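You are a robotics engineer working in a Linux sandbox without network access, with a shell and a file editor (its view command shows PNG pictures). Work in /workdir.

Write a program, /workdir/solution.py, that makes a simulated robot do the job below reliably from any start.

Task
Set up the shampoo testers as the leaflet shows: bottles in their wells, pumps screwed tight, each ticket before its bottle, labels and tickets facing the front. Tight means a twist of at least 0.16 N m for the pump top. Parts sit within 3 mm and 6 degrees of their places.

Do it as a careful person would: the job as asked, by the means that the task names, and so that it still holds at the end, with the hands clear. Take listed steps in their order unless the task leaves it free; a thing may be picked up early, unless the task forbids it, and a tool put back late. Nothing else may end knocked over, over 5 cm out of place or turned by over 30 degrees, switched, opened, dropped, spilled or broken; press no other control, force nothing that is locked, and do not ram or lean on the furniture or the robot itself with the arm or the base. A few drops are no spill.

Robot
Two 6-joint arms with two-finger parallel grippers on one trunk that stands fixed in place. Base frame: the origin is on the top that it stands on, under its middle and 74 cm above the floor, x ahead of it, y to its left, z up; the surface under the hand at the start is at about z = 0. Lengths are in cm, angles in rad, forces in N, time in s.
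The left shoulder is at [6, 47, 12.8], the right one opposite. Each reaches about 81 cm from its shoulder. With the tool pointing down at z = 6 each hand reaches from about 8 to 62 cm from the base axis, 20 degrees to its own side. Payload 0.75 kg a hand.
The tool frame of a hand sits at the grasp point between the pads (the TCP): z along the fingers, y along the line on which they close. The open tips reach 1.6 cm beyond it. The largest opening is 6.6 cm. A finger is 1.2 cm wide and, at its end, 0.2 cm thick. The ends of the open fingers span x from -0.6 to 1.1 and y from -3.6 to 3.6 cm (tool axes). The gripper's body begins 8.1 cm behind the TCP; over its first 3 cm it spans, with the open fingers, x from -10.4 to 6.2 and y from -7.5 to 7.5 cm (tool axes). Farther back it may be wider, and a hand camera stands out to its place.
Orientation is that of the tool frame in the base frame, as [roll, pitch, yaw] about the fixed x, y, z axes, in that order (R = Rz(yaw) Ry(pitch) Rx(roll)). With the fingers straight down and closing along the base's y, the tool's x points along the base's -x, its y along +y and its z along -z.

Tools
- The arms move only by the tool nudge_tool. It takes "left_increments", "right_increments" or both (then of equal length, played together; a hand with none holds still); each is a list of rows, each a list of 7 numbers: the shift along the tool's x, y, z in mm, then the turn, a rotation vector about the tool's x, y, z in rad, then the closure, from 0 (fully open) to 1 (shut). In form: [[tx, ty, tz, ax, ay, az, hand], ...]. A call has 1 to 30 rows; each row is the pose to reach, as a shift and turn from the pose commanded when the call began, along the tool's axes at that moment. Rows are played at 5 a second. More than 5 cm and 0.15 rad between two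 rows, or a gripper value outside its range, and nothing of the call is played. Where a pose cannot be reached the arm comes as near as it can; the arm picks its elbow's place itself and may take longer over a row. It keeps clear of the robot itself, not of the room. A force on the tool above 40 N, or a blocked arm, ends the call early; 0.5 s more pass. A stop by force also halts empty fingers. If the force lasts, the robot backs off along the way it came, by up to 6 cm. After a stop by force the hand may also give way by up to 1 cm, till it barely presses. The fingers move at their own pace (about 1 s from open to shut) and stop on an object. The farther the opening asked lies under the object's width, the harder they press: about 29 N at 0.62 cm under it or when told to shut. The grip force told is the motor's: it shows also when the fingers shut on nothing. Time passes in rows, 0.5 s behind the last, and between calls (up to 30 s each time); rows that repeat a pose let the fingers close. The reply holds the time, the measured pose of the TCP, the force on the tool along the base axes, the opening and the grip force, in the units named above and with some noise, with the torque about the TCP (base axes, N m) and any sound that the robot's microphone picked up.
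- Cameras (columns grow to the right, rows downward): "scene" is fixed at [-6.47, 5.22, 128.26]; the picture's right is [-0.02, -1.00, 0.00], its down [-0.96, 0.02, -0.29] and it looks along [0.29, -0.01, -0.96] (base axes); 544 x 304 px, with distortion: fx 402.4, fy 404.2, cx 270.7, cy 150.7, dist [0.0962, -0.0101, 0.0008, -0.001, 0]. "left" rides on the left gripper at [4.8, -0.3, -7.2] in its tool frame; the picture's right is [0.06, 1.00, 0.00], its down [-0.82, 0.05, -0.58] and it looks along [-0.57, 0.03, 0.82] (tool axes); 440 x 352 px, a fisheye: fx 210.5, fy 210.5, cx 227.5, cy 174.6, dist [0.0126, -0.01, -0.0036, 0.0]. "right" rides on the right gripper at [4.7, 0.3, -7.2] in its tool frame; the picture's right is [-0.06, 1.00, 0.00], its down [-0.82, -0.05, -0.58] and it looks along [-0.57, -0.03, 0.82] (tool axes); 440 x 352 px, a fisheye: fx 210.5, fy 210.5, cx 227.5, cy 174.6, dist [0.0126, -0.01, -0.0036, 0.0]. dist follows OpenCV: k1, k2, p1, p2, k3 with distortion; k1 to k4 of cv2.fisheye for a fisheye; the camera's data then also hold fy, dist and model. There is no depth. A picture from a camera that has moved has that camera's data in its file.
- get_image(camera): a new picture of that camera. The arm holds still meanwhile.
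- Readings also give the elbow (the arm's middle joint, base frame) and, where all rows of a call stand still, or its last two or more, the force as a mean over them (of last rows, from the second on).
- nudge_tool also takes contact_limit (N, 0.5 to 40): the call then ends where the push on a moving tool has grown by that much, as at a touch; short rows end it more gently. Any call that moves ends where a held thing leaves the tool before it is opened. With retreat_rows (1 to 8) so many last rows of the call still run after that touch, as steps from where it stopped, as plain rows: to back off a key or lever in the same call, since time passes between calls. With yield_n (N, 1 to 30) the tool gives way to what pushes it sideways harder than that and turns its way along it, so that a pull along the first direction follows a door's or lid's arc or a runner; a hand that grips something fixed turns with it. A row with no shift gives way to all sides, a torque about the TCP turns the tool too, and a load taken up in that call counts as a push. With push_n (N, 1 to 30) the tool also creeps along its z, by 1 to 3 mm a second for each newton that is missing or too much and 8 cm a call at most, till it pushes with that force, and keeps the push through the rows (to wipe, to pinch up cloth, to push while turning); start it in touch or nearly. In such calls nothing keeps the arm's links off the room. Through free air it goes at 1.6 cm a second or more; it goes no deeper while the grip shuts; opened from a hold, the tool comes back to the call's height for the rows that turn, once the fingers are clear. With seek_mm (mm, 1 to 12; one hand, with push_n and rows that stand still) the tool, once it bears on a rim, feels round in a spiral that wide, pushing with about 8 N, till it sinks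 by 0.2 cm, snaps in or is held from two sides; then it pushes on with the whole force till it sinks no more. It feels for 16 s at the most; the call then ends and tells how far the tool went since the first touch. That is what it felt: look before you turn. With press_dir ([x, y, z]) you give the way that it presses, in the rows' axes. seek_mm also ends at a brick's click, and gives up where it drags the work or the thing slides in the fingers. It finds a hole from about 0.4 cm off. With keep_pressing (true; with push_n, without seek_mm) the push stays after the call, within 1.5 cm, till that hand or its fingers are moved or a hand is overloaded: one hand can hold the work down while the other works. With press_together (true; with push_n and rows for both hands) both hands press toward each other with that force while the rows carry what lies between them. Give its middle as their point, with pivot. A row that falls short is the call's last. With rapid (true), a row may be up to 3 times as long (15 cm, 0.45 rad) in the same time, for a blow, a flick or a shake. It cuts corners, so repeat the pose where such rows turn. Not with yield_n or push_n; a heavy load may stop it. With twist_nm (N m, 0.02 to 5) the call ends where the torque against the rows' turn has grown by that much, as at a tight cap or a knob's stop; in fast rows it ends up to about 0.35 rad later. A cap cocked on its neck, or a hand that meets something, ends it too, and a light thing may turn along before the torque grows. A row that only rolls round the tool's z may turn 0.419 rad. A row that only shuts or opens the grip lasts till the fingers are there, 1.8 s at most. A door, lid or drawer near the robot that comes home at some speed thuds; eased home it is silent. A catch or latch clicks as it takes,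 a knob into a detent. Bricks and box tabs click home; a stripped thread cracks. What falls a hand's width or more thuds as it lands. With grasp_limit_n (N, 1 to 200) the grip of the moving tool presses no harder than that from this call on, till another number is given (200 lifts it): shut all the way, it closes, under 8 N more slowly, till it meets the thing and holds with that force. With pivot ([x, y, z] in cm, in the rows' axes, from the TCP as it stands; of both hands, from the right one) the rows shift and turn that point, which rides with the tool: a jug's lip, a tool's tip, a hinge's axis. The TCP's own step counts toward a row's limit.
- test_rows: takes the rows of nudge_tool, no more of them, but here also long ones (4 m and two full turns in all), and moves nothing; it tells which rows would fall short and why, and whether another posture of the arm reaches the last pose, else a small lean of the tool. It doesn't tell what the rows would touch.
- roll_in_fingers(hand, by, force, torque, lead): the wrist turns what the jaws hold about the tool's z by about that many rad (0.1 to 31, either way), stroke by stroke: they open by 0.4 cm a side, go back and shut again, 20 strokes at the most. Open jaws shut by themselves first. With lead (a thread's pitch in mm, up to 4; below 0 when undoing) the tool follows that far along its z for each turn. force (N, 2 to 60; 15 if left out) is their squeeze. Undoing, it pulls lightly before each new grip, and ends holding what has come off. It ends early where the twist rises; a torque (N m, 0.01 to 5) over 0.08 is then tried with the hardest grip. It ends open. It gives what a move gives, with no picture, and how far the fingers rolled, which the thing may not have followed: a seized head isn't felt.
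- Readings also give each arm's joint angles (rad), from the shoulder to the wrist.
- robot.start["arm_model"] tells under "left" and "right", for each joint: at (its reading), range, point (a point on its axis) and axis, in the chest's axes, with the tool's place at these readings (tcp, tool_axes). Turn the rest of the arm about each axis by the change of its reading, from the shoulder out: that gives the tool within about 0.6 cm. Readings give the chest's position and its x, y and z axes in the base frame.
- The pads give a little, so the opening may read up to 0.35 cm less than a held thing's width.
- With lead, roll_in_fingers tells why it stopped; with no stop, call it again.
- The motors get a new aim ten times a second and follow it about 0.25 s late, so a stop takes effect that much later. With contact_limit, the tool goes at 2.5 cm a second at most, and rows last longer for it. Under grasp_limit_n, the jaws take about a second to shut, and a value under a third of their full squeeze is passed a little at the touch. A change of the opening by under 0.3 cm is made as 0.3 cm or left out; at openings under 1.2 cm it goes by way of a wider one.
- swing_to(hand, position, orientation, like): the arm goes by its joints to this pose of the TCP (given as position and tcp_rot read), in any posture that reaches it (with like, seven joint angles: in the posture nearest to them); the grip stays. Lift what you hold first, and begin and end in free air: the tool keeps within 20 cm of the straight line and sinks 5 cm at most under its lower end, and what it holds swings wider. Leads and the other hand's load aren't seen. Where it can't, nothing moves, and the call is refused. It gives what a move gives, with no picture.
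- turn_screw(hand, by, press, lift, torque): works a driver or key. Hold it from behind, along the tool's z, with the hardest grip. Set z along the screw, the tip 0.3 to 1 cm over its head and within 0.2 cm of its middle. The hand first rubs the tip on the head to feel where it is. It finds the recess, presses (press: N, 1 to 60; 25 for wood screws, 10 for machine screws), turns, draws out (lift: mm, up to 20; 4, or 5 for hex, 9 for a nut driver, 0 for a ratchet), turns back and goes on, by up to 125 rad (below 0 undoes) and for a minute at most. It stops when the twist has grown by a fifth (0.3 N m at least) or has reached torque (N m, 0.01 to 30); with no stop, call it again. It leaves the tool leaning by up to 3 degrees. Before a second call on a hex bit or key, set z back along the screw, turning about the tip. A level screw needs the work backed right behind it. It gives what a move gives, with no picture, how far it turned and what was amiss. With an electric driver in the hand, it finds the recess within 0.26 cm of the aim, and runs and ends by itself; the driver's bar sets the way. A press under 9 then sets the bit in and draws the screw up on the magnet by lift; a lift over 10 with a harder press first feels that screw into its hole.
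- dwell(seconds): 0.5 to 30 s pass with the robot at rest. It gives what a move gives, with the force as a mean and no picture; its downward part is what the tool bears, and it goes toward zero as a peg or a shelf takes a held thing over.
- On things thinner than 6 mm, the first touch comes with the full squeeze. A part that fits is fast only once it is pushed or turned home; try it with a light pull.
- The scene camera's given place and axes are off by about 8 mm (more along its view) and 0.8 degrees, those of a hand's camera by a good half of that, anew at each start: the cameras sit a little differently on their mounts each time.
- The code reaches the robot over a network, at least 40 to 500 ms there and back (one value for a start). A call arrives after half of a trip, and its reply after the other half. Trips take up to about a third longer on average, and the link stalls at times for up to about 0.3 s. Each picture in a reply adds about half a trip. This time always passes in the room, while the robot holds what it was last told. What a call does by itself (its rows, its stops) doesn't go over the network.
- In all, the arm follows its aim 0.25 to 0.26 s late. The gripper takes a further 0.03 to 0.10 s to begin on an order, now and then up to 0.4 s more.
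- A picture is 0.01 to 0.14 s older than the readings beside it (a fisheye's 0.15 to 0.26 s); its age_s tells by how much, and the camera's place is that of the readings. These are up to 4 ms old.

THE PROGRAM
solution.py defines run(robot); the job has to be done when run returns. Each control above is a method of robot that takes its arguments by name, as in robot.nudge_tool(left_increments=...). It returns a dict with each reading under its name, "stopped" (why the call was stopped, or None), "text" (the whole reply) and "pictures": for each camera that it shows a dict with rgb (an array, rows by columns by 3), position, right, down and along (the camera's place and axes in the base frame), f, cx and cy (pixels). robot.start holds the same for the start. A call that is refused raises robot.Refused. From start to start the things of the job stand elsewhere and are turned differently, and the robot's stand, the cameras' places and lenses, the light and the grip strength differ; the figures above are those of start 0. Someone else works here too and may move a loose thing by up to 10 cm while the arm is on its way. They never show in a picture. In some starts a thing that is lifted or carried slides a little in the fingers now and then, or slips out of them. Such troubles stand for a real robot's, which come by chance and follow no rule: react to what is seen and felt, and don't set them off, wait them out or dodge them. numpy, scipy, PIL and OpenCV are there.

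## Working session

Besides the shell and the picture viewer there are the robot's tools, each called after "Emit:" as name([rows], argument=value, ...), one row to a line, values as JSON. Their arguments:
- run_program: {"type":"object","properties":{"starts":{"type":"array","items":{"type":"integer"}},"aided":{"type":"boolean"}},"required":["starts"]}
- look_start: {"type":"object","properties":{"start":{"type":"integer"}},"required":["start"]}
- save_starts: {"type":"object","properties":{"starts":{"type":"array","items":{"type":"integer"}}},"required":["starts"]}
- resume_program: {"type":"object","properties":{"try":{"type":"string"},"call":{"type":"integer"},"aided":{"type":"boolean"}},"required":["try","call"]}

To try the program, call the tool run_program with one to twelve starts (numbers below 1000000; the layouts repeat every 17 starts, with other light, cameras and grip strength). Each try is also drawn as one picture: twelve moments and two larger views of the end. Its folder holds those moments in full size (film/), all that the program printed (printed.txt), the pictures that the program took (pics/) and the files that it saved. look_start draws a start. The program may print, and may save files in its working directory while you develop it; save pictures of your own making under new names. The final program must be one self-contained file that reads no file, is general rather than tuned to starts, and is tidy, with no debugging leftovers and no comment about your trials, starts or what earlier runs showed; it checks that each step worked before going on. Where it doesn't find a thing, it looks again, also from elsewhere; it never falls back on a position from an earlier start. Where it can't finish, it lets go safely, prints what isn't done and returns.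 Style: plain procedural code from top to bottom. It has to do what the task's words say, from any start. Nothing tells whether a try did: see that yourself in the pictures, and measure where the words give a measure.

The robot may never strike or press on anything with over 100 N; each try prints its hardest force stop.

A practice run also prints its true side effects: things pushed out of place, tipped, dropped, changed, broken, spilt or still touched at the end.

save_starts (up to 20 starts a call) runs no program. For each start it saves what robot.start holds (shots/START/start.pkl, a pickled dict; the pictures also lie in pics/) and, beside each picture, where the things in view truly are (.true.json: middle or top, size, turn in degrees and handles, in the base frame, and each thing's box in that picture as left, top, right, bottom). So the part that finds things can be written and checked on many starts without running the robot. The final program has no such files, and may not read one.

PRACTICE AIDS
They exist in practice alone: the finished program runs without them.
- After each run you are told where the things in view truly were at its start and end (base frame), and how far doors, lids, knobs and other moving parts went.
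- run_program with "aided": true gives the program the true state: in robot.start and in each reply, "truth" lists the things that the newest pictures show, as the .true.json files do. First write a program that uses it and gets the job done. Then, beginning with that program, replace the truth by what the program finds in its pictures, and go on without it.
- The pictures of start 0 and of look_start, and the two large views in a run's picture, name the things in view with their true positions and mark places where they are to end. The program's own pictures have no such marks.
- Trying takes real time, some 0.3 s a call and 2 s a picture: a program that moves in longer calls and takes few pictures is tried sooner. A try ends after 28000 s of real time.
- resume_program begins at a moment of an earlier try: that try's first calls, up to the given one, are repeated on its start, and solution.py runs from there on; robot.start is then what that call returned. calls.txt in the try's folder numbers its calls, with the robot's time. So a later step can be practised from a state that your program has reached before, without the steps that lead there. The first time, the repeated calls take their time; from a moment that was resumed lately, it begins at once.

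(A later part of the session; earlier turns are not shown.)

```bash
cd /workdir && cat src/h_plan.py src/l_handle.py
```

```text
# ---------------------------------------------------------------- planning a move of a thing
# A grasp is the tool's pose in the thing's frame. The ease of a step runs from 0 (impossible)
# to 1 (ample room for the arm and its joints).

APPROACH, HOVER = 5.5, .6
LIFT = {'bottle': 3.6, 'ticket': 2.8, 'pump': 2}
ENTRY = {'bottle': 3.6, 'ticket': 2.5, 'pump': 9.8}


def make_grasp(T, width, opening, cost, final=True, pinch=0):
    return dict(T=T, width=width, opening=opening, cost=cost, final=final, pinch=pinch)


def is_upright(T):
    return T[2, 2] > .9


def top_roll(T):
    """The turn about a lying part's axis that brings its x on top."""
    return np.arctan2(T[2, 1], T[2, 0])


def bottle_grasps(T):
    """Near the shoulder; one that has fallen over is also taken across its body."""
    spots = [(tilt, 7.2) for tilt in range(-60, 61, 15)]
    if not is_upright(T):
        spots += [(way * tilt, z) for way, tilt, z in product((-1, 1), range(75, 136, 15), (2.5, 4.5, 6.5))]
    return [make_grasp(pose(rz(quarter * np.pi / 2) @ ry(rad(tilt)) @ DOWN, (0, 0, z)), 4.32, opening,
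                       min(abs(tilt) / 60, 1.6) ** 2 + 6.2 - opening, abs(tilt) <= 60)
            for quarter, (tilt, z), opening in product(range(4), spots, (6.2, 5.5))]


def ticket_grasps(T):
    """By the faces at the top edge; a fallen one is pinched by two edges with the fingers' ends.

    A pinch begins hovering over a face, and holds the way from there down to the edges."""
    out = []
    for half, tilt, x in product((0, np.pi), (0, -12, 12, -25, 25, -40, 40), (0, -1.6, 1.6)):
        G = pose(rz(half) @ ry(rad(tilt)) @ DOWN, (x, 0, TICKET_TOP - 1.1))
        out += [make_grasp(G @ shift(z=-1.3), .3, 1.7, (tilt / 45) ** 2 + abs(x) / 4)] * int(T[2, 2] > .5)
    pinches = product((-1, 1), range(4), rad([0, -22, 22, -35, 35, -44, 44, -52, 52]), (0, -1.2, 1.2))
    for up, quarter, tilt, x in () if is_upright(T) else pinches:
        face = pose(rx(-up * np.pi / 2) @ rz(quarter * np.pi / 2), (0, 0, TICKET_TOP / 2))
        G = face @ pose(ry(tilt) @ DOWN, (x, 0, HOVER - .15 + .55 * abs(np.sin(tilt)))) @ shift(z=-1.6)
        out.append(make_grasp(G, 6 if quarter % 2 else TICKET_TOP, FULL_OPENING, abs(tilt),
                              pinch=-up * (HOVER + .25)))
    return out


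def pump_grasps(T):
    """By the collar, or by the tube to draw the pump out into the open."""
    def grip(z, tilt, lean, swing, back):
        R = rz(top_roll(T) + rad(lean)) @ ry(rad(tilt)) @ DOWN @ rz(rad(swing))
        return pose(R, (0, 0, z)) @ shift(z=-back)

    lying, out = abs(T[2, 2]) < .6, []
    leans = (0, -7, 7, -13, 13) if lying else range(0, 360, 20)
    for tilt, lean, swing in product(range(40, 141, 10), leans, (0, 180)):
        askew = lying * abs(lean) / 13
        cost = ((tilt - 65) / 60) ** 2 + .8 * askew + .2 * (swing == 0)
        out.append(make_grasp(grip(.8, tilt, lean, swing, .55 + .45 * askew), 3.1, 4.6 - .5 * askew,
                              cost, (60 if swing else 40) <= tilt <= 90))
    random = np.random.default_rng(0)
    for k in range(1600):
        z = -1.2 if k % 5 == 0 else random.uniform(-7.4, -2.9)
        tilt, lean, swing = random.normal([90, 0, 0], [25, 22 if lying else 180, 5])
        cost = 1 + ((tilt - 90) / 70) ** 2 + lying * abs(lean) / 60 + abs(swing) / 20 - z / 8
        width = .9 if z > -2 else .4
        out.append(make_grasp(grip(z, tilt, lean, swing + 180 * (k % 2), 1.05), width, width + 1.1,
                              cost, False))
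    return out


def grasps_of(name):
    kind, T = nodes[name]['kind'], place(name)
    grasps = {'bottle': bottle_grasps, 'ticket': ticket_grasps, 'pump': pump_grasps}[family(name)](T)
    own = room_of(SHAPES[kind]['boxes'])
    return [g for g in grasps if gaps(hand_spheres(g['T'], g['opening']), own).min() > .1]


def ease(side, poses, opening, room, load=None):
    postures, least = [], 1
    for T in poses:
        postures.append(inverse(side, T))
        if joint_room(postures[-1]) <= .04:
            return 0
        least = min(least, (joint_room(postures[-1]) - .03) / .15, (postures[-1][2] - .38) / .35)
    if abs(np.diff(postures, axis=0)).max(initial=0) > 1.2:
        return 0
    for q in postures:
        least = min(least, clearance(side, q, opening, room, load) - .1)
        if least <= 0:
            return 0
    return least


def ease_at(side, name, grasp, T, height, room):
    """The ease of reaching a thing at T with open fingers and of lifting it this high."""
    at = T @ grasp['T']
    least = ease(side, [at @ shift(z=-back) for back in (0, 1.8, 3.6, APPROACH)], grasp['opening'],
                 room)
    if least:
        least = min(least, ease(side, [shift(z=height * s) @ at for s in (.5, 1)], grasp['width'],
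                                room))
        before, after = (gaps(filling(name, shift(z=z) @ T), room).min()
                         for z in (0, height))
        least *= after > min(.1, before - .3)
    return least


def rest_slots():
    return [place('rest') @ shift(k * REST_PITCH, 0, REST_FLOOR) for k in (-1, 0, 1)]


def free_slots(ticket):
    """The ticket's possible poses in the frame of the rest."""
    taken = [place(other)[:3, 3] for other in things() if 'ticket' in other and other != ticket]
    return [inv(place('rest')) @ S @ pose(rz(half)) for S in rest_slots() for half in (0, np.pi)
            if all(norm(p - S[:3, 3]) > 4 for p in taken)]


def postures_on_top(name):
    """The ways in which a part can be put down on the top, given how it lies now."""
    T = place(name)
    if family(name) == 'pump':
        nozzle = np.clip(wrap(top_roll(T) + np.pi / 2), -1.8, 1.8)
        return [pose(ry(-np.pi / 2) @ rz(np.pi / 2 - nozzle), (0, 0, COLLAR_RADIUS))]
    if family(name) == 'ticket':
        return [pose(rx(up * np.pi / 2), (0, 0, .15)) for up in (-1, 1) if up * T[2, 1] > -.5]
    roll = np.round(top_roll(T) / np.pi * 2) * np.pi / 2
    return [np.eye(4)] + [pose(ry(-np.pi / 2) @ rz(-roll), (0, 0, 2.21))] * (not is_upright(T))


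def resting_places(name, room):
    """The support and the poses in which a part can be put down for a while, the roomier ones first."""
    T, found = place(name), []
    if family(name) == 'ticket' and is_upright(T):
        return 'rest', [place('rest') @ slot for slot in free_slots(name)]
    for posture, x, y, yaw in product(postures_on_top(name), range(12, 50, 3), range(-36, 40, 3),
                                      rad(np.arange(0, 360, 30))):
        X = flat_pose(x, y, yaw) @ posture
        gap = gaps(filling(name, X), room).min()
        if gap > 2.5:
            found.append((norm(X[:2, 3] - T[:2, 3]) / 15 - min(gap, 6) / 2, X))
    return None, [X for _, X in sorted(found, key=lambda entry: entry[0])]


def can_carry(side, name, grasp, start, end, room):
    load = filling(name, inv(grasp['T']))
    a, b = (inverse(side, T @ grasp['T']) for T in (start, end))
    upright = family(name) == 'bottle' and is_upright(start)
    return find_path(side, a, b, grasp['width'], room, load, upright) is not None


def alike(A, B):
    distance, angle = apart(A, B)
    return distance < 1.5 and angle < .2


def distinct(entries, count):
    """The cheapest of the entries (cost, arm, grasp, ...) whose arms or grasps differ clearly."""
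    kept = []
    for entry in sorted(entries, key=lambda entry: entry[0]):
        if len(kept) < count and not any(entry[1] == other[1] and alike(entry[2]['T'], other[2]['T'])
                                         for other in kept):
            kept.append(entry)
    return kept


def plan_move(name, support, goals):
    """The next move of a part: to one of its goals on the support if possible, else to a rest.

    Returns the arm, the grasp, the next support and the pose on it, or None."""
    T, kind, grasps = place(name), family(name), grasps_of(name)
    goals = [place(support) @ goal for goal in goals]
    rooms = {side: obstacles(side, [name]) for side in MIRROR}

    def effort(side, grasp, X, height):
        value = ease_at(side, name, grasp, X, height, rooms[side])
        failures = sum(side == arm and alike(X @ grasp['T'], tool) for arm, tool in belief['failed'])
        return 2 * (1 - value) ** 2 + failures if value else np.inf

    def cheapest(options, under, height, final):
        for cost, side, grasp, X in sorted(options, key=lambda option: option[0])[:20]:
            if can_carry(side, name, grasp, shift(z=LIFT[kind]) @ T, shift(z=height) @ X, rooms[side]):
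                return dict(cost=cost, side=side, grasp=grasp, start=T, support=under,
                            to=inv(place(under)) @ X, final=final)

    picks, ends, direct, detours = [], [], [], []
    for side, grasp in product(MIRROR, grasps):
        pick = grasp['cost'] + effort(side, grasp, T, LIFT[kind])
        puts = sorted((effort(side, grasp, X, ENTRY[kind]), k)
                      for k, X in enumerate(goals * grasp['final']))
        puts = [(put, goals[k]) for put, k in puts[:3] if put < np.inf]
        ends += [(grasp['cost'] + min([5] + [put for put, _ in puts]), side, grasp)] * grasp['final']
        if pick < np.inf:
            picks.append((pick, side, grasp))
            direct += [(pick + put, side, grasp, X) for put, X in puts]
    best = cheapest(direct, support, ENTRY[kind], True)
    if best and best['cost'] < 1.6 or not picks:
        return best
    picks, ends = distinct(picks, 10), distinct(ends, 24 if kind == 'pump' else 90)
    under, places = resting_places(name, rooms['left'])
    for X in places:
        firsts = [(pick + effort(side, grasp, X, LIFT[kind]), side, grasp) for pick, side, grasp in picks]
        firsts = [first for first in firsts if first[0] < np.inf]
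        if firsts:
            second = min([8] + [end + effort(side, grasp, X, LIFT[kind]) for end, side, grasp in ends])
            detours += [(1 + first + second, side, grasp, X) for first, side, grasp in firsts[:2]]
        if sum(detour[0] < picks[0][0] + 4 for detour in detours) >= 40:
            break
    detour = cheapest(detours, under, LIFT[kind], False)
    return min(filter(None, [best, detour]), key=lambda plan: plan['cost'], default=None)


def next_move(name, support, goals):
    """A fallen ticket is first stood up in the rest or in its slot, facing either way."""
    if 'ticket' in name and not is_upright(place(name)):
        plans = [plan_move(name, 'rest', free_slots(name)),
                 plan_move(name, support, [goals[0], goals[0] @ pose(rz(np.pi))])]
        return min(filter(None, plans), key=lambda plan: plan['cost'], default=None)
    on_other_bottle = 'pump' in name and nodes[name]['parent'] not in (None, support)
    return None if on_other_bottle else plan_move(name, support, goals)


# ---------------------------------------------------------------- picking up and putting down

GRIP_FORCE, PINCH_FORCE = {'bottle': 20, 'ticket': 30, 'pump': 20}, 12
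INSIDE = {'bottle': 1.7, 'ticket': 1, 'pump': 1.2}
DIPS = {'ticket': [(0, 0), (0, 0), (-.2, 0), (.2, 0), (0, -.1), (0, .1), (-.2, -.1), (.2, .1),
                   (-.2, .1), (.2, -.1), (-.4, 0), (.4, 0)],
        'pump': [(0, 0), (0, 0), (-.2, 0), (.2, 0), (-.1, .17), (.1, -.17), (.1, .17), (-.1, -.17)]}
GRIP_PLAY = spread(.15, (2, 4, 2))
SEAT_PLAY = {'bottle': spread((.12, .12, .05), (.7, .7, 2.5)), 'pump': spread((.1, .1, .3), (1.5, 1.5, 4)),
             'ticket': spread((.12, .05, .05), (2, .7, 1))}


def grasp_pose(name, plan):
    """The pose of the tool for the planned grasp. A pump's roll plays no part in it."""
    T = place(name)
    if 'pump' in name:
        T = T @ pose(rz(yaw_of(inv(T) @ plan['start'])))
    return T @ plan['grasp']['T']


def back_off(robot, side, distance=APPROACH):
    slide(robot, side, place(side) @ shift(z=-distance))


def let_go(robot, side, opening):
    """Lowers what the hand holds as far as it can and lets go. That has to be looked for again."""
    name, room = load_of(side), obstacles(side)
    if name and not hands[side]['emptied']:
        load, width = load_spheres(side) + [0, 0, 0, .6], nodes[side + ' arm']['opening']
        lower_poses = (shift(z=-depth) @ place(side) for depth in np.arange(.5, 60, .5))
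        for T in list(takewhile(lambda T: ease(side, [T], width, room, load), lower_poses))[-1:]:
            slide(robot, side, T)
    relax(robot, side)
    set_opening(robot, side, opening)
    if name:
        lose(name)
    back_off(robot, side)


def is_held(plan):
    side, width = plan['side'], plan['grasp']['width']
    return not hands[side]['emptied'] and nodes[side + ' arm']['opening'] > max(width - .9, .06)


def close_in(robot, name, plan):
    """Brings the open fingers round the part by sight. Tells whether they got there."""
    side, planned = plan['side'], grasp_pose(name, plan)
    set_opening(robot, side, plan['grasp']['opening'])
    if not travel(robot, side, planned @ shift(z=-APPROACH)):
        return False
    for back, tolerance, least in ((2.6, .3, .47), (0, .16, .33)):
        if name not in look(robot, side, ['rest'] * (nodes[name]['parent'] == 'rest') + [name], least)['found']:
            lose(name)
        distance, angle = apart(planned, grasp_pose(name, plan))
        if (not is_known(name) or distance > 1 or angle > .2
                or not reach(robot, side, grasp_pose(name, plan) @ shift(z=-back), tolerance)):
            slide(robot, side, planned @ shift(z=-APPROACH))
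            return False
    return True


def note_grip(name, side):
    """The part now moves with the hand. A flat one lies square in the middle between the fingers."""
    T = relative(name, side)
    A = adjoint(inv(T))
    attach(name, side, A @ GRIP_PLAY @ A.T)
    if is_held_by_faces(name):
        T = pose(turn(np.cross(T[:3, 1], [0, np.sign(T[1, 1]), 0]))) @ T
        add_node(name, shift(y=-T[1, 3]) @ T, A @ spread((.15, .03, .15), (.3, 2, .3)) @ A.T, side, name)


def pick_up(robot, name, plan):
    """Tells whether the part is now in the hand and lifted."""
    side, grasp = plan['side'], plan['grasp']
    if not close_in(robot, name, plan):
        return False
    if grasp['pinch']:
        slide(robot, side, place(name) @ shift(y=grasp['pinch']) @ grasp['T'], .4)
    force = PINCH_FORCE if grasp['pinch'] else GRIP_FORCE[family(name)]
    opening = set_opening(robot, side, 0, grasp_limit_n=force)[side + '_opening']
    note_grip(name, side)
    if abs(opening - grasp['width']) < .5 and is_held(plan):
        slide(robot, side, shift(z=LIFT[family(name)]) @ place(side))
        if is_held(plan):
            look(robot, side, [name], .4)
            return True
    let_go(robot, side, grasp['opening'])
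    return False


def tool_over(name, plan, height):
    """The pose of the tool that holds the part this high over its next place.

    A pump keeps the planned roll of the hand, and on the top it levels itself."""
    T = shift(z=height) @ place(plan['support']) @ plan['to']
    if 'pump' in name:
        if not plan['support']:
            return T @ plan['grasp']['T']
        T = T @ pose(rz(yaw_of(plan['grasp']['T'] @ nodes[name]['T'])))
    return T @ inv(nodes[name]['T'])


def offset_of(name, plan):
    return (place(name) - place(plan['support']) @ plan['to'])[:3, 3]


def look_at_load(robot, name, plan):
    """Looks at the held part and its next support. Returns which of them were seen.

    Of a ticket, the holding hand sees how it stands across its slot, the watching hand the rest."""
    side, support = plan['side'], plan['support']
    loosen(name, slack_of(name) / 16 if 'ticket' in name else spread(.05, 1))
    seen = set(look(robot, side, [name] + [support] * bool(support), .4)['found'])
    if plan['watched']:
        loosen(OTHER[side], spread(.2, .4))
        view = snapshot(robot, OTHER[side])
        if track(view, support, .4)['good'] and track(view, name, .4, slack_of(name))['good']:
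            seen.add(name)
    return seen


def line_up(robot, name, plan, height):
    """Corrects the pose of the held part over its place. Tells whether it could do so by sight."""
    unseen = {name} if 'pump' in name else {name, plan['support']} - {None}
    for attempt in range(3):
        if is_held(plan) and (unseen or attempt < 2):
            unseen -= look_at_load(robot, name, plan)
            reach(robot, plan['side'], tool_over(name, plan, height + 1.5 * bool(unseen)), .1)
    return is_held(plan) and not unseen


def lower(robot, name, plan, height):
    """Lowers the held part, aiming a little deeper. Tells whether it has come down that far."""
    if is_held(plan):
        slide(robot, plan['side'], tool_over(name, plan, height - .4), .7)
    return is_held(plan) and offset_of(name, plan)[2] < height + .45


def feel_in(robot, side):
    """Lets the held part feel for its hole while pressing lightly downwards."""
    relax(robot, side)
    down = place(side)[:3, :3].T @ [0, 0, -1]
    send(robot, side, [hands[side]['command']] * 3, push_n=6, seek_mm=3, press_dir=down.tolist())
    get_in_step(robot, side)


def dip_in(robot, name, plan, high, low):
    """Dips the held part lightly at its place and round about, making up for the arm's drift.

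    Tells whether it has come down from the one height to the other."""
    drift = np.zeros(3)
    for x, y in DIPS[family(name)]:
        aim = place(plan['support'])[:3, :2] @ [x, y]
        for height in (high, low):
            slide(robot, plan['side'], shift(*aim - drift) @ tool_over(name, plan, height), .6)
        miss = offset_of(name, plan) - aim
        if miss[2] < low + .3 or not is_held(plan):
            return is_held(plan)
        drift[:2] += .6 * np.clip(miss[:2], -.15, .15)
    return False


def insert(robot, name, plan):
    """Brings the held part from above into its well, slot or bottle. Tells whether it is in."""
    side, kind = plan['side'], family(name)
    for attempt in range(3):
        if not line_up(robot, name, plan, ENTRY[kind] - .4):
            break
        if kind == 'ticket':
            entered = dip_in(robot, name, plan, ENTRY[kind] - .3, INSIDE[kind] + .1)
            look_at_load(robot, name, plan)
            if entered and abs(place(name)[2, 0]) < .08:
                return True
        elif kind == 'bottle' or lower(robot, name, plan, 3.4) and line_up(robot, name, plan, 3):
            if not lower(robot, name, plan, INSIDE[kind]) and attempt and is_held(plan):
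                feel_in(robot, side)
            if is_held(plan) and offset_of(name, plan)[2] < INSIDE[kind] + .45:
                return True
        if is_held(plan):
            slide(robot, side, tool_over(name, plan, ENTRY[kind]), 1)
    return False


def put_down(robot, name, plan):
    """Carries the held part to its next place and lets go. Tells whether that went through."""
    side, kind, support = plan['side'], family(name), plan['support']
    upright = kind == 'bottle' and is_upright(place(name))
    if not any(is_held(plan) and travel(robot, side, tool_over(name, plan, height), upright=upright)
               for height in ((ENTRY[kind] + 2, ENTRY[kind]) if support else (LIFT[kind],))):
        return False
    plan = dict(plan, watched=kind == 'ticket' and support and watch_ticket(robot, OTHER[side], name))
    if not (insert(robot, name, plan) if support else
            not is_upright(plan['to']) or line_up(robot, name, plan, LIFT[kind] - .4)):
        return False
    lower(robot, name, plan, 0)
    relax(robot, side)
    set_opening(robot, side, plan['grasp']['opening'])
    T = plan['to']
    if kind == 'pump' and support:
        T = flat_pose(0, 0, yaw_of(relative(name, support)), T[2, 3] + .25)
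        belief['screwed'][support] = 0
        belief['tight'].discard(support)
    add_node(name, T, SEAT_PLAY[kind], support, nodes[name]['kind'])
    back_off(robot, side)
    seen = look(robot, OTHER[side] if plan['watched'] else side, [name], .45)['found']
    way_up_unknown = support and 'card' in nodes[name]['kind']
    if not (study(robot, name, []) if way_up_unknown else seen or look_closely(robot, name, [])):
        lose(name)
    return True


def put_aside(robot, name, plan):
    """Puts the held part down wherever the arm can. Tells whether it did."""
    side = plan['side']
    grasp, room = dict(plan['grasp'], T=inv(nodes[name]['T'])), obstacles(side)
    support, places = resting_places(name, room)
    places = (X for X in places if ease_at(side, name, grasp, X, 3.6, room) > .3)
    return any(put_down(robot, name, dict(plan, grasp=grasp, support=support, to=inv(place(support)) @ X))
               for X in islice(places, 3))


def move(robot, name, plan):
    """One planned move. If the part cannot be put down as planned, it goes back or aside."""
    side, grasp = plan['side'], plan['grasp']
    back = dict(plan, support=nodes[name]['parent'], to=nodes[name]['T'])
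    if not pick_up(robot, name, plan):
        belief['failed'].append((side, plan['start'] @ grasp['T']))
    elif not put_down(robot, name, plan):
        if is_held(plan):
            belief['failed'].append((side, place(plan['support']) @ plan['to'] @ grasp['T']))
        if is_held(plan) and (put_down(robot, name, back) or put_aside(robot, name, plan)):
            recheck_fixtures(views_round(robot, place('stand')[:3, 3], 3, 33))
        else:
            let_go(robot, side, grasp['opening'])


def is_in_place(name, support, goal):
    if nodes[name]['parent'] != support:
        return False
    T = nodes[name]['T']
    if 'pump' in name:
        return norm(T[:2, 3]) < .9 and T[2, 3] < goal[2, 3] + 1.3 and T[2, 2] > .97
    distance, angle = apart(T, goal)
    return distance < .5 and angle < rad(8)


def put_in_place(robot, name, support, goals):
    """Brings a part to one of the goals, given in the frame of its support. Tells whether it did."""
    for _ in range(10):
        if not locate(robot, name):
            return False
        if is_in_place(name, support, goals[0]):
            return True
        plan = next_move(name, support, goals)
        if not plan:
            return False
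        move(robot, name, plan)
    return is_known(name) and is_in_place(name, support, goals[0])
```

```bash
cd /workdir && cat src/j_things.py src/k_look.py
```

```text
# ---------------------------------------------------------------- the things of the job

LEVEL = np.eye(4)
LYING_PUMP = pose(ry(np.pi / 2), (0, 0, COLLAR_RADIUS))
LYING_BOTTLE = pose(ry(np.pi / 2), (0, 0, 2.21))
UPSIDE_DOWN = pose(ry(np.pi), (0, 0, TICKET_TOP))
LEAFLET_BOTTLES = [(-3.1, 21.7), (.3, 21), (3.7, 20.2)]
PUMPS = ['pump 1', 'pump 2', 'pump 3']
WORK_AREA = (GRID[..., 0] > 2) & (GRID[..., 0] < 64) & (GRID[..., 1] < 54)


def is_known(name):
    return name in nodes and nodes[name]['kind'] is not None


def learn_from(views, name):
    """Tracks a thing through earlier views, the fullest first, to refine it and the cameras."""
    now, kind, good = belief['reply'], nodes[name]['kind'], 0
    for view in sorted(views, key=lambda v: -shown(v, kind, place(name))):
        take_readings(view['reply'])
        good += track(view, name, .6)['good']
    for view in views:
        take_readings(view['reply'])
        view['pose'] = place(view['camera'] + ' camera')
    take_readings(now)
    return good


def best_fit(views, kind, guesses, covariance_of):
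    fits = [match(views, kind, T, covariance_of(T), surroundings()) for T in guesses]
    return max((fit for fit in fits if fit['amount'] > 15), key=lambda fit: fit['quality'],
               default=dict(quality=0))


def find_stand(views):
    """The stand comes first: it tells how the cameras really sit."""
    for T in by_colour(views, 'stand', 'dark', turned(LEVEL, 5, 180), [STAND_TOP - .1], 1,
                       GRID[..., 0] > 14):
        fullest, scores = sorted(views, key=lambda view: -shown(view, 'stand', T))[:4], []
        for X in turned(LEVEL, 180):
            add_node('stand', T @ X, loose_on_top(T, 2, 4), None, 'stand')
            scores.append(np.mean([
                match([view], 'stand', T @ X, uncertainty('stand', view['camera'] + ' camera'))['quality']
                for view in fullest]))
        add_node('stand', T @ pose(rz(np.pi * np.argmax(scores))), loose_on_top(T, 2, 4), None, 'stand')
        if max(scores) < .65 or learn_from(views, 'stand') < 2:
            forget('stand')


def find_fixture(views, name, area=WORK_AREA):
    if name == 'leaflet':
        guesses = by_edges(views, name, [flat_pose(60, 8, rad(yaw)) for yaw in range(-110, -69, 4)],
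                           (14, 30), 4, 1)
    else:
        colour, heights = {'rest': ('wood', [1, 2]), 'holder': ('white', [.3, 9.6])}[name]
        guesses = by_colour(views, name, colour, turned(LEVEL, 5, 180), heights, 3, area)
    fit = best_fit(views, name, guesses, lambda T: loose_on_top(T, 1, 4))
    if fit['quality'] > .37:
        add_node(name, fit['T'], loose_on_top(fit['T'], .3, 1), None, name)


def read_leaflet(views):
    """The hues from left to right, as seen from the stand's front; None if they are unclear."""
    face = place('leaflet') @ LEAFLET_FACE @ inv(front_face(0))
    seen = [{hue: face_colour(views, hue, face, patch_of((x - .5, x + .8), 0, (z - 1, z + 1.4)), ())[0]
             for hue in HUES} for x, z in LEAFLET_BOTTLES]
    scores = {order: sum(colours[hue] for colours, hue in zip(seen, order))
              for order in permutations(HUES)}
    first, second = sorted(scores, key=scores.get, reverse=True)[:2]
    belief['lf'] = scores[first], scores[second]
    if scores[first] > .5 and scores[first] > scores[second] + .15:
        return first


def find_bottle(views, hue, area=WORK_AREA):
    body = hue + ' body'
    guesses = (by_colour(views, body, hue, turned(LEVEL, 15, 90), [2, 5, 8], 2, area)
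               + by_colour(views, body, hue, turned(LYING_BOTTLE, 10), [1, 3], 2, area))
    fit = best_fit(views, body, guesses, lambda T: loose_on_top(T, .8, 12))
    if fit['quality'] > .5:
        add_node(hue + ' bottle', fit['T'], loose_on_top(fit['T'], .25, 3), None, body)


def find_ticket(views, hue):
    """A ticket in the rest is too thin to match from afar, but its hue tells the slot."""
    face = patch_of((-2.7, 2.7), -.16, (2.1, 4.9))
    colours = [max(face_colour(views, hue, T @ X, face, surroundings())[0] for X in turned(LEVEL, 180))
               for T in rest_slots()]
    belief['tc'] = colours
    if max(colours) > .15:
        add_node(hue + ' ticket', inv(place('rest')) @ rest_slots()[np.argmax(colours)],
                 spread((.25, .12, .05), (3, .5, 1.5)), 'rest', hue + ' card')


def find_pumps(views, names, area=WORK_AREA):
    """Pumps are white: on the top they show by their colour, on the holder by their edges."""
    guesses = by_colour(views, 'pump axis', 'white', turned(LYING_PUMP, 10), [1.5], 9 * len(names),
                        area, surroundings())
    if is_known('holder'):
        H = place('holder')
        guesses += by_edges(views, 'pump axis', [shift(*H[:2, 3], .4) @ T for T in turned(LYING_PUMP, 15)],
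                            abs(H[:2, :2]) @ [5, 12], 8)
    fits = [match(views, 'pump axis', T, spread(.5, (7, 7, FIXED)), surroundings()) for T in guesses]
    names = list(names)
    for fit in sorted(fits, key=lambda fit: -fit['quality'] * min(fit['amount'] / 100, 1)):
        collar = apply(fit['T'], [0, 0, .9])
        free = gaps(np.array([[*collar, 0]]), room_of(boxes_of(things()))).min() > 1
        if names and free and fit['quality'] > .45 and 1 < collar[2] < 4:
            add_node(names.pop(0), fit['T'], spread(.3, (3, 3, FIXED)), None, 'pump axis')
            belief.setdefault('pq', []).append(fit['quality'])


def find_fallen(views, name, area):
    """Searches for a part in any pose and at any height, wherever its colour shows."""
    hue, part = name.split()[0], family(name)
    kind, colour, size, bulk = {'bottle': (hue + ' body', hue, 4.5, 4.5),
                                'ticket': (hue + ' card', hue, 4, 2.6),
                                'pump': ('pump axis', 'white', 3, 1.4)}[part]
    similar = {'pump': ('pump', 'holder'), 'almond': ('almond', 'rest')}.get(hue, (hue,))
    known = [thing for thing in surroundings() if thing[0].split()[0] in (*similar, 'leaflet')]
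    room = room_of(boxes_of(things()) + [(shift(z=-50), np.array([99., 99, 50]), 0)])
    tilts = range(0, {'ticket': 91, 'bottle': 121, 'pump': 181}[part], 30)
    tilted = [pose(rx(rad(tilt)) @ ry(roll)) @ shift(z=-bulk)
              for tilt, roll in product(tilts, (0, np.pi / 2) if part == 'ticket' else [0])]
    A, last = adjoint(shift(z=bulk)), nodes.get(name, {}).get('last')
    wide, lenient = A @ spread(.7, 11) @ A.T, .6 * (part == 'pump')
    fits = [] if last is None else [match(views, kind, last, wide, surroundings(), lenient, 6)]
    for middle in blobs(views, colour, size, 3, area, known):
        guesses = [shift(*middle) @ T for X in tilted for T in turned(X, 30)]
        guesses = [T for T in guesses if gaps(filling(name, T), room).min() > -2.5]
        near = sorted(views, key=lambda view: -sum(shown(view, kind, T) for T in guesses[::9]))[:4]
        fits += [match(near, kind, T, wide, surroundings()) for T in guesses]
    fits = [match(views, kind, fit['T'], spread(.2, 3), surroundings(), lenient)
            for fit in sorted(fits, key=lambda fit: -fit['merit'])[:6] if fit['merit'] > 0]
    fit = max(fits, key=lambda fit: fit['merit'], default=dict(quality=0))
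    belief['ff'] = fit['quality']
    if fit['quality'] > (.55 if lenient else .45):
        add_node(name, fit['T'], spread(.25, 3), None, kind)


def reframe(name, X, kind):
    """Changes a thing's own frame, once its front is known."""
    node, F = nodes[name], np.eye(len(belief['P']))
    F[node['slot'], node['slot']] = adjoint(inv(X))
    belief['P'] = F @ belief['P'] @ F.T
    node.update(T=node['T'] @ X, kind=kind)


def turn_node(name, angle, kind):
    reframe(name, pose(rz(angle)), kind)


def label_score(views, name, T):
    """How clearly this front shows a label: a bottle's has a red band, a ticket's lacks the hue."""
    def colour(which, x, y, z):
        return face_colour(views, which, T, patch_of((-x, x), y, z), surroundings([name]))

    if 'ticket' in name:
        hue, weight = colour(name.split()[0], 2, -.16, (2.8, 4.2))
        return (.5 - hue) * weight / (weight + .15)
    (band, below), (field, above) = (colour('red', 1, -2.22, z) for z in ((3.6, 4.4), (5.3, 7.6)))
    return (band - field) * min(below, above) / (min(below, above) + .15)


def find_label(views, name):
    """Tries the label in each of four ways. Tells whether one was clear, or at least its side.

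    A fallen ticket that shows a plain face stays a mere card, as its way up is still unknown."""
    ways = turned(LEVEL, 90) if 'bottle' in name else turned(LEVEL, 180) + turned(UPSIDE_DOWN, 180)
    scores = [label_score(views, name, place(name) @ X) for X in ways]
    belief['plain'] = scores
    third, second, first = sorted(scores)[1:]
    if first > max(second, 0) + .25:
        reframe(name, ways[np.argmax(scores)], name)
    elif 'ticket' in name and not nodes[name]['parent'] and third < -.3 < second:
        reframe(name, ways[np.argmax(scores[:2])], nodes[name]['kind'])
    else:
        return False
    return True


def find_nozzle(views, name, settle_for_best):
    """Tries the pump's nozzle all round its axis. Tells whether one way was clear, or taken."""
    rolls, T = rad(np.arange(0, 360, 15)), place(name)
    fits = [match(views, 'nozzle', T @ pose(rz(roll)), spread(.06, (.5, .5, 6)),
                  surroundings([name]) + [('pump axis', T)], .6) for roll in rolls]
    on_its_tip = abs((T[2, 0] * np.sin(rolls) - T[2, 1] * np.cos(rolls)) + .33) < .2
    scores = .1 * on_its_tip + [fit['quality'] * fit['amount'] / (fit['amount'] + 8) for fit in fits]
    best = scores.argmax()
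    rival = scores[abs(wrap(rolls - rolls[best])) > .7].max()
    belief['nz'] = (scores[best], rival)
    if settle_for_best or scores[best] > max(.5, rival + .12):
        turn_node(name, yaw_of(inv(T) @ fits[best].get('T', T)), 'pump')
        loosen(name, spread(FIXED, (FIXED, FIXED, 6)))
        return True
    return False


def map_clutter(views):
    """Whatever else stands on the top counts as a box as high as a bottle."""
    known = surroundings()
    odd = votes(views, [unexplained(view, known) for view in views], 'odd', 1) > .6
    cells = np.c_[GRID.reshape(-1, 2), np.tile([1.5, 0], (odd.size, 1))]
    odd &= (gaps(cells, room_of(boxes_of(things()) + ROBOT_BOXES)) > 3).reshape(odd.shape)
    odd &= (GRID[..., 0] > 4) & ~area_round(SHOULDER['left'], 19) & ~area_round(SHOULDER['right'], 19)
    odd = cv2.morphologyEx(np.uint8(odd), cv2.MORPH_OPEN, np.ones((5, 5), np.uint8))
    belief['clutter'] = []
    for outline in cv2.findContours(odd, cv2.RETR_EXTERNAL, cv2.CHAIN_APPROX_NONE)[0]:
        corners = GRID[outline[:, 0, 1], outline[:, 0, 0]]
        low, high = corners.min(0), corners.max(0)
        belief['clutter'].append((shift(*(low + high) / 2), np.r_[(high - low) / 2 + .5, 11.5], 0))


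# ---------------------------------------------------------------- looking about

SURVEY = {'left': [(18, 38), (16, 12), (34, 6), (50, 16), (46, 36), (33, 24)],
          'right': [(14, -26), (16, -4), (36, 4), (50, -4), (50, -27), (32, -20)]}
SURVEY_ROLLS = [-2.2, -.6, 1.2, 2.4, .4, -1.4]
FIXTURES = ['stand', 'rest', 'holder', 'leaflet']
COLOURED = [hue + part for part in (' bottle', ' ticket') for hue in HUES]


def unseen_room(height):
    """Boxes that keep the arms above whatever has not been found yet."""
    return [(shift(60), np.array([42., 120, height]), 0), (shift(30), np.array([60., 34, height]), 0),
            (shift(80), np.array([28., 120, 28]), 0)]


def snapshot(robot, camera):
    note(robot.dwell(seconds=.5))
    return make_view(robot.get_image(camera=camera)['pictures'][camera], camera)


def is_held_by_faces(name):
    return 'ticket' in name and abs(nodes[name]['T'][1, 1]) > .7


def slack_of(name):
    """How far a thing may have moved unnoticed."""
    parent = nodes[name]['parent']
    if parent in MIRROR:
        A, across = adjoint(inv(nodes[name]['T'])), .1 if is_held_by_faces(name) else 1
        return A @ spread((.6, .12 * across, .8), (2.5 * across, 9, 2.5 * across)) @ A.T
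    if parent:
        return spread((.4, .1, .3), (3, 12, 2)) if 'ticket' in name else spread(.2, 5)
    return loose_on_top(name, 1.2, 12) + (spread(.2, (4, 4, 25)) if 'pump' in name else 0)


def look(robot, side, names, least=.5):
    """Takes a picture, learns from the stand and these things, and tells which of them showed."""
    view = snapshot(robot, side)
    if 'stand' not in names and shown(view, 'stand', place('stand')) > 60:
        track(view, 'stand', .65)
    view['found'] = [name for name in names if track(view, name, least, slack_of(name))['good']]
    return view


def viewpoints(side, target, distance, flattest, other_parked=True):
    """Free poses of the hand from which its camera has the target in view."""
    random, found = belief['random'], []
    room, mount = obstacles(side, (), other_parked), nodes[side + ' camera']['T'][:3, 3]
    for _ in range(500):
        slant = rad(flattest) * np.sqrt(random.uniform())
        R = (rz(random.uniform(-np.pi, np.pi)) @ ry(np.pi - slant)
             @ rz(random.uniform(-np.pi, np.pi)) @ ry(rad(14)))
        T = pose(R, target - R @ (mount + distance * np.array([-.24, 0, .97])))
        q = inverse(side, T)
        if (joint_room(q) > .1 and q[0] < 1.75 and abs(q[3]) < 1.4
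                and clearance(side, q, FULL_OPENING, room) > 2.5):
            found.append(T)
    return found


def eye_at(side, T):
    return (T @ nodes[side + ' camera']['T'])[:3, 3]


def drawback(eye, points, names):
    """How poorly these points of the parts show: hidden by other things, or a ticket edge-on."""
    hidden = np.any([blocked(eye, points, *other) for other in surroundings(names)], 0).mean()
    return hidden + sum(2 * max(.7 - facing(eye, place(name)), 0) for name in names if 'ticket' in name)


def watch_ticket(robot, side, name):
    """Brings the free hand to where it sees the face of the held ticket. Tells whether it did."""
    corners = apply(place(name), [[x, 0, z] for x in (-3, 3) for z in (-2, 2)])
    options = [(drawback(eye_at(side, T), corners, [name]) + distance / 40, T) for distance in (19, 23, 28)
               for T in viewpoints(side, corners.mean(0), distance, 65, False)]
    return any(go_to(robot, side, T, speed=4)
               for cost, T in sorted(options, key=lambda option: option[0])[:6] if cost < 1.6)


def survey(robot):
    """Views of the whole top, from high above and with the wrists turned in many ways."""
    views = []
    for side in MIRROR:
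        for (x, y), roll in zip(SURVEY[side], SURVEY_ROLLS):
            poses = sorted(viewpoints(side, np.array([x, y, 0]), 34, 40), key=lambda T: (
                abs(inverse(side, T)[[3, 5]] - [0, roll]) @ [.5, 1]))
            if any(travel(robot, side, T, speed=4) for T in poses[:4]):
                views.append(snapshot(robot, side))
        park(robot, side)
    return views + [snapshot(robot, 'scene')]


def look_from_elsewhere(robot, target, earlier, names=(), distance=21):
    """A view of the target from a side that the earlier views have not covered, or None."""
    covered = [unit(view['pose'][:3, 3] - target) for view in earlier
               if norm(view['pose'][:3, 3] - target) < 1.7 * distance
               and sample(view['mask'], pixels(view, target[None]), cv2.INTER_NEAREST)[0]]
    options = []
    for side in MIRROR:
        far_off = apart(place(side), PARKED[side])[0] < 4
        for T in viewpoints(side, target, distance, 55):
            eye = eye_at(side, T)
            novelty = min([norm(unit(eye - target) - way) for way in covered] + [.8])
            effort = .02 * norm(inverse(side, T) - true_joints(side)) + .15 * far_off
            options.append((effort - novelty + drawback(eye, target[None], names), side, T))
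    for _, side, T in sorted(options, key=lambda option: option[0])[:8]:
        if travel(robot, side, T, speed=4):
            return look(robot, side, names)


def views_round(robot, target, count, distance):
    views = []
    for _ in range(count):
        views += filter(None, [look_from_elsewhere(robot, target, views, distance=distance)])
    return views


def views_under_holder(robot):
    return [view for y in (-5, 5) if is_known('holder')
            for view in views_round(robot, apply(place('holder'), [0, y, 2]), 2, 28)]


def look_closely(robot, name, views):
    """Adds a new view of a part to the views. Tells whether the part showed in it."""
    middle = apply(place(name), [0, 0, {'bottle': 6, 'ticket': 3.5, 'pump': 1}[family(name)]])
    view = look_from_elsewhere(robot, middle, views, [name])
    views += filter(None, [view])
    return bool(view and view['found'])


def study(robot, name, views):
    """Looks at a part from new sides until its front is known. Tells whether it is really there."""
    seen = missed = 0
    while seen < 7 and missed < 3:
        found = look_closely(robot, name, views)
        seen, missed = seen + found, missed + (not found)
        if (seen >= 2 and find_nozzle(views, name, seen >= 4) if 'pump' in name
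                else seen and find_label(views, name)):
            return True
    return False


def find(views, name, area=WORK_AREA):
    """Searches for a thing in the poses that it usually has. Tells whether it is known now."""
    if name == 'stand':
        find_stand(views)
    elif name in FIXTURES:
        find_fixture(views, name, area)
    elif 'bottle' in name:
        find_bottle(views, name.split()[0], area)
    elif 'ticket' in name and is_known('rest'):
        find_ticket(views, name.split()[0])
    elif 'pump' in name:
        find_pumps(views, [name] + [pump for pump in PUMPS if pump not in nodes and pump != name], area)
    return is_known(name)


def confirm(robot, name, views, finders, area=WORK_AREA):
    """Tries the finders in turn, until the part is seen from close by where one of them has it."""
    for finder in finders:
        if not is_known(name):
            finder(views, name, area)
        if is_known(name) and study(robot, name, views):
            return True
        forget(name)
    return False


def explore(robot):
    """Finds all the things and reads the leaflet. Returns the hues from left to right, or None."""
    views, order = [], None
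    for _ in range(3):
        fresh = survey(robot)
        views += fresh
        if is_known('stand'):
            learn_from(fresh, 'stand')
        if is_known('stand') or find(views, 'stand'):
            missing = [name for name in FIXTURES + COLOURED if not (is_known(name) or find(views, name))]
            order = is_known('leaflet') and read_leaflet(views)
            if order and not missing:
                break
    if not order:
        return None
    views += views_under_holder(robot)
    find(views, PUMPS[0])
    map_clutter(views)
    for name in COLOURED + PUMPS:
        confirm(robot, name, views, [find, find])
    return order


def lose(name):
    """Gives up the belief in a part's pose; it is only kept as the place to search round."""
    nodes[name].update(last=place(name), kind=None)


def recheck_fixtures(views):
    """Searches anew for any of the larger things that the views do not show in its place."""
    for name in filter(is_known, FIXTURES[:3]):
        T = place(name)
        fit = match(views, name, T, spread(.15, .5), surroundings([name]))
        if fit['amount'] > 150 and fit['quality'] < (.2 if name == 'holder' else .4):
            forget(name)
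            if not find(views, name):
                add_node(name, T, loose_on_top(T, .5, 2), None, name)
            elif name != 'stand' and apart(T, place(name))[1] > np.pi / 2:
                turn_node(name, np.pi, name)


def note_support(name):
    """Notes what a newly found part stands in, if anything."""
    T = place(name)
    supports = [hue + ' bottle' for hue in HUES] if 'pump' in name else ['stand', 'rest']
    for support in filter(is_known, supports):
        if T[2, 2] > .95 and gaps(np.array([[*T[:3, 3], 0]]), room_of(boxes_of([support])))[0] < .5:
            attach(name, support, spread(.05, .5))


def locate(robot, name):
    """Makes sure that a part's pose is known, searching for it anew if it was lost."""
    if is_known(name):
        return True
    clutter, last = belief['clutter'], nodes.get(name, {}).get('last')
    for attempt in range(3):
        belief['clutter'] = clutter + unseen_room(14.5)[:2]
        if last is None or attempt:
            views, area = survey(robot), WORK_AREA
            learn_from(views, 'stand')
            views += views_under_holder(robot) if 'pump' in name else []
        else:
            middle = np.r_[last[:2, 3], 3]
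            views, area = views_round(robot, middle, 5, 31), WORK_AREA & area_round(middle, 20)
        belief['clutter'] = clutter
        recheck_fixtures(views)
        if views and confirm(robot, name, views, [find_fallen, find], area):
            note_support(name)
            belief['clutter'] = [box for box in clutter if norm((box[0] - place(name))[:2, 3]) > 4]
            return True
    return False
```

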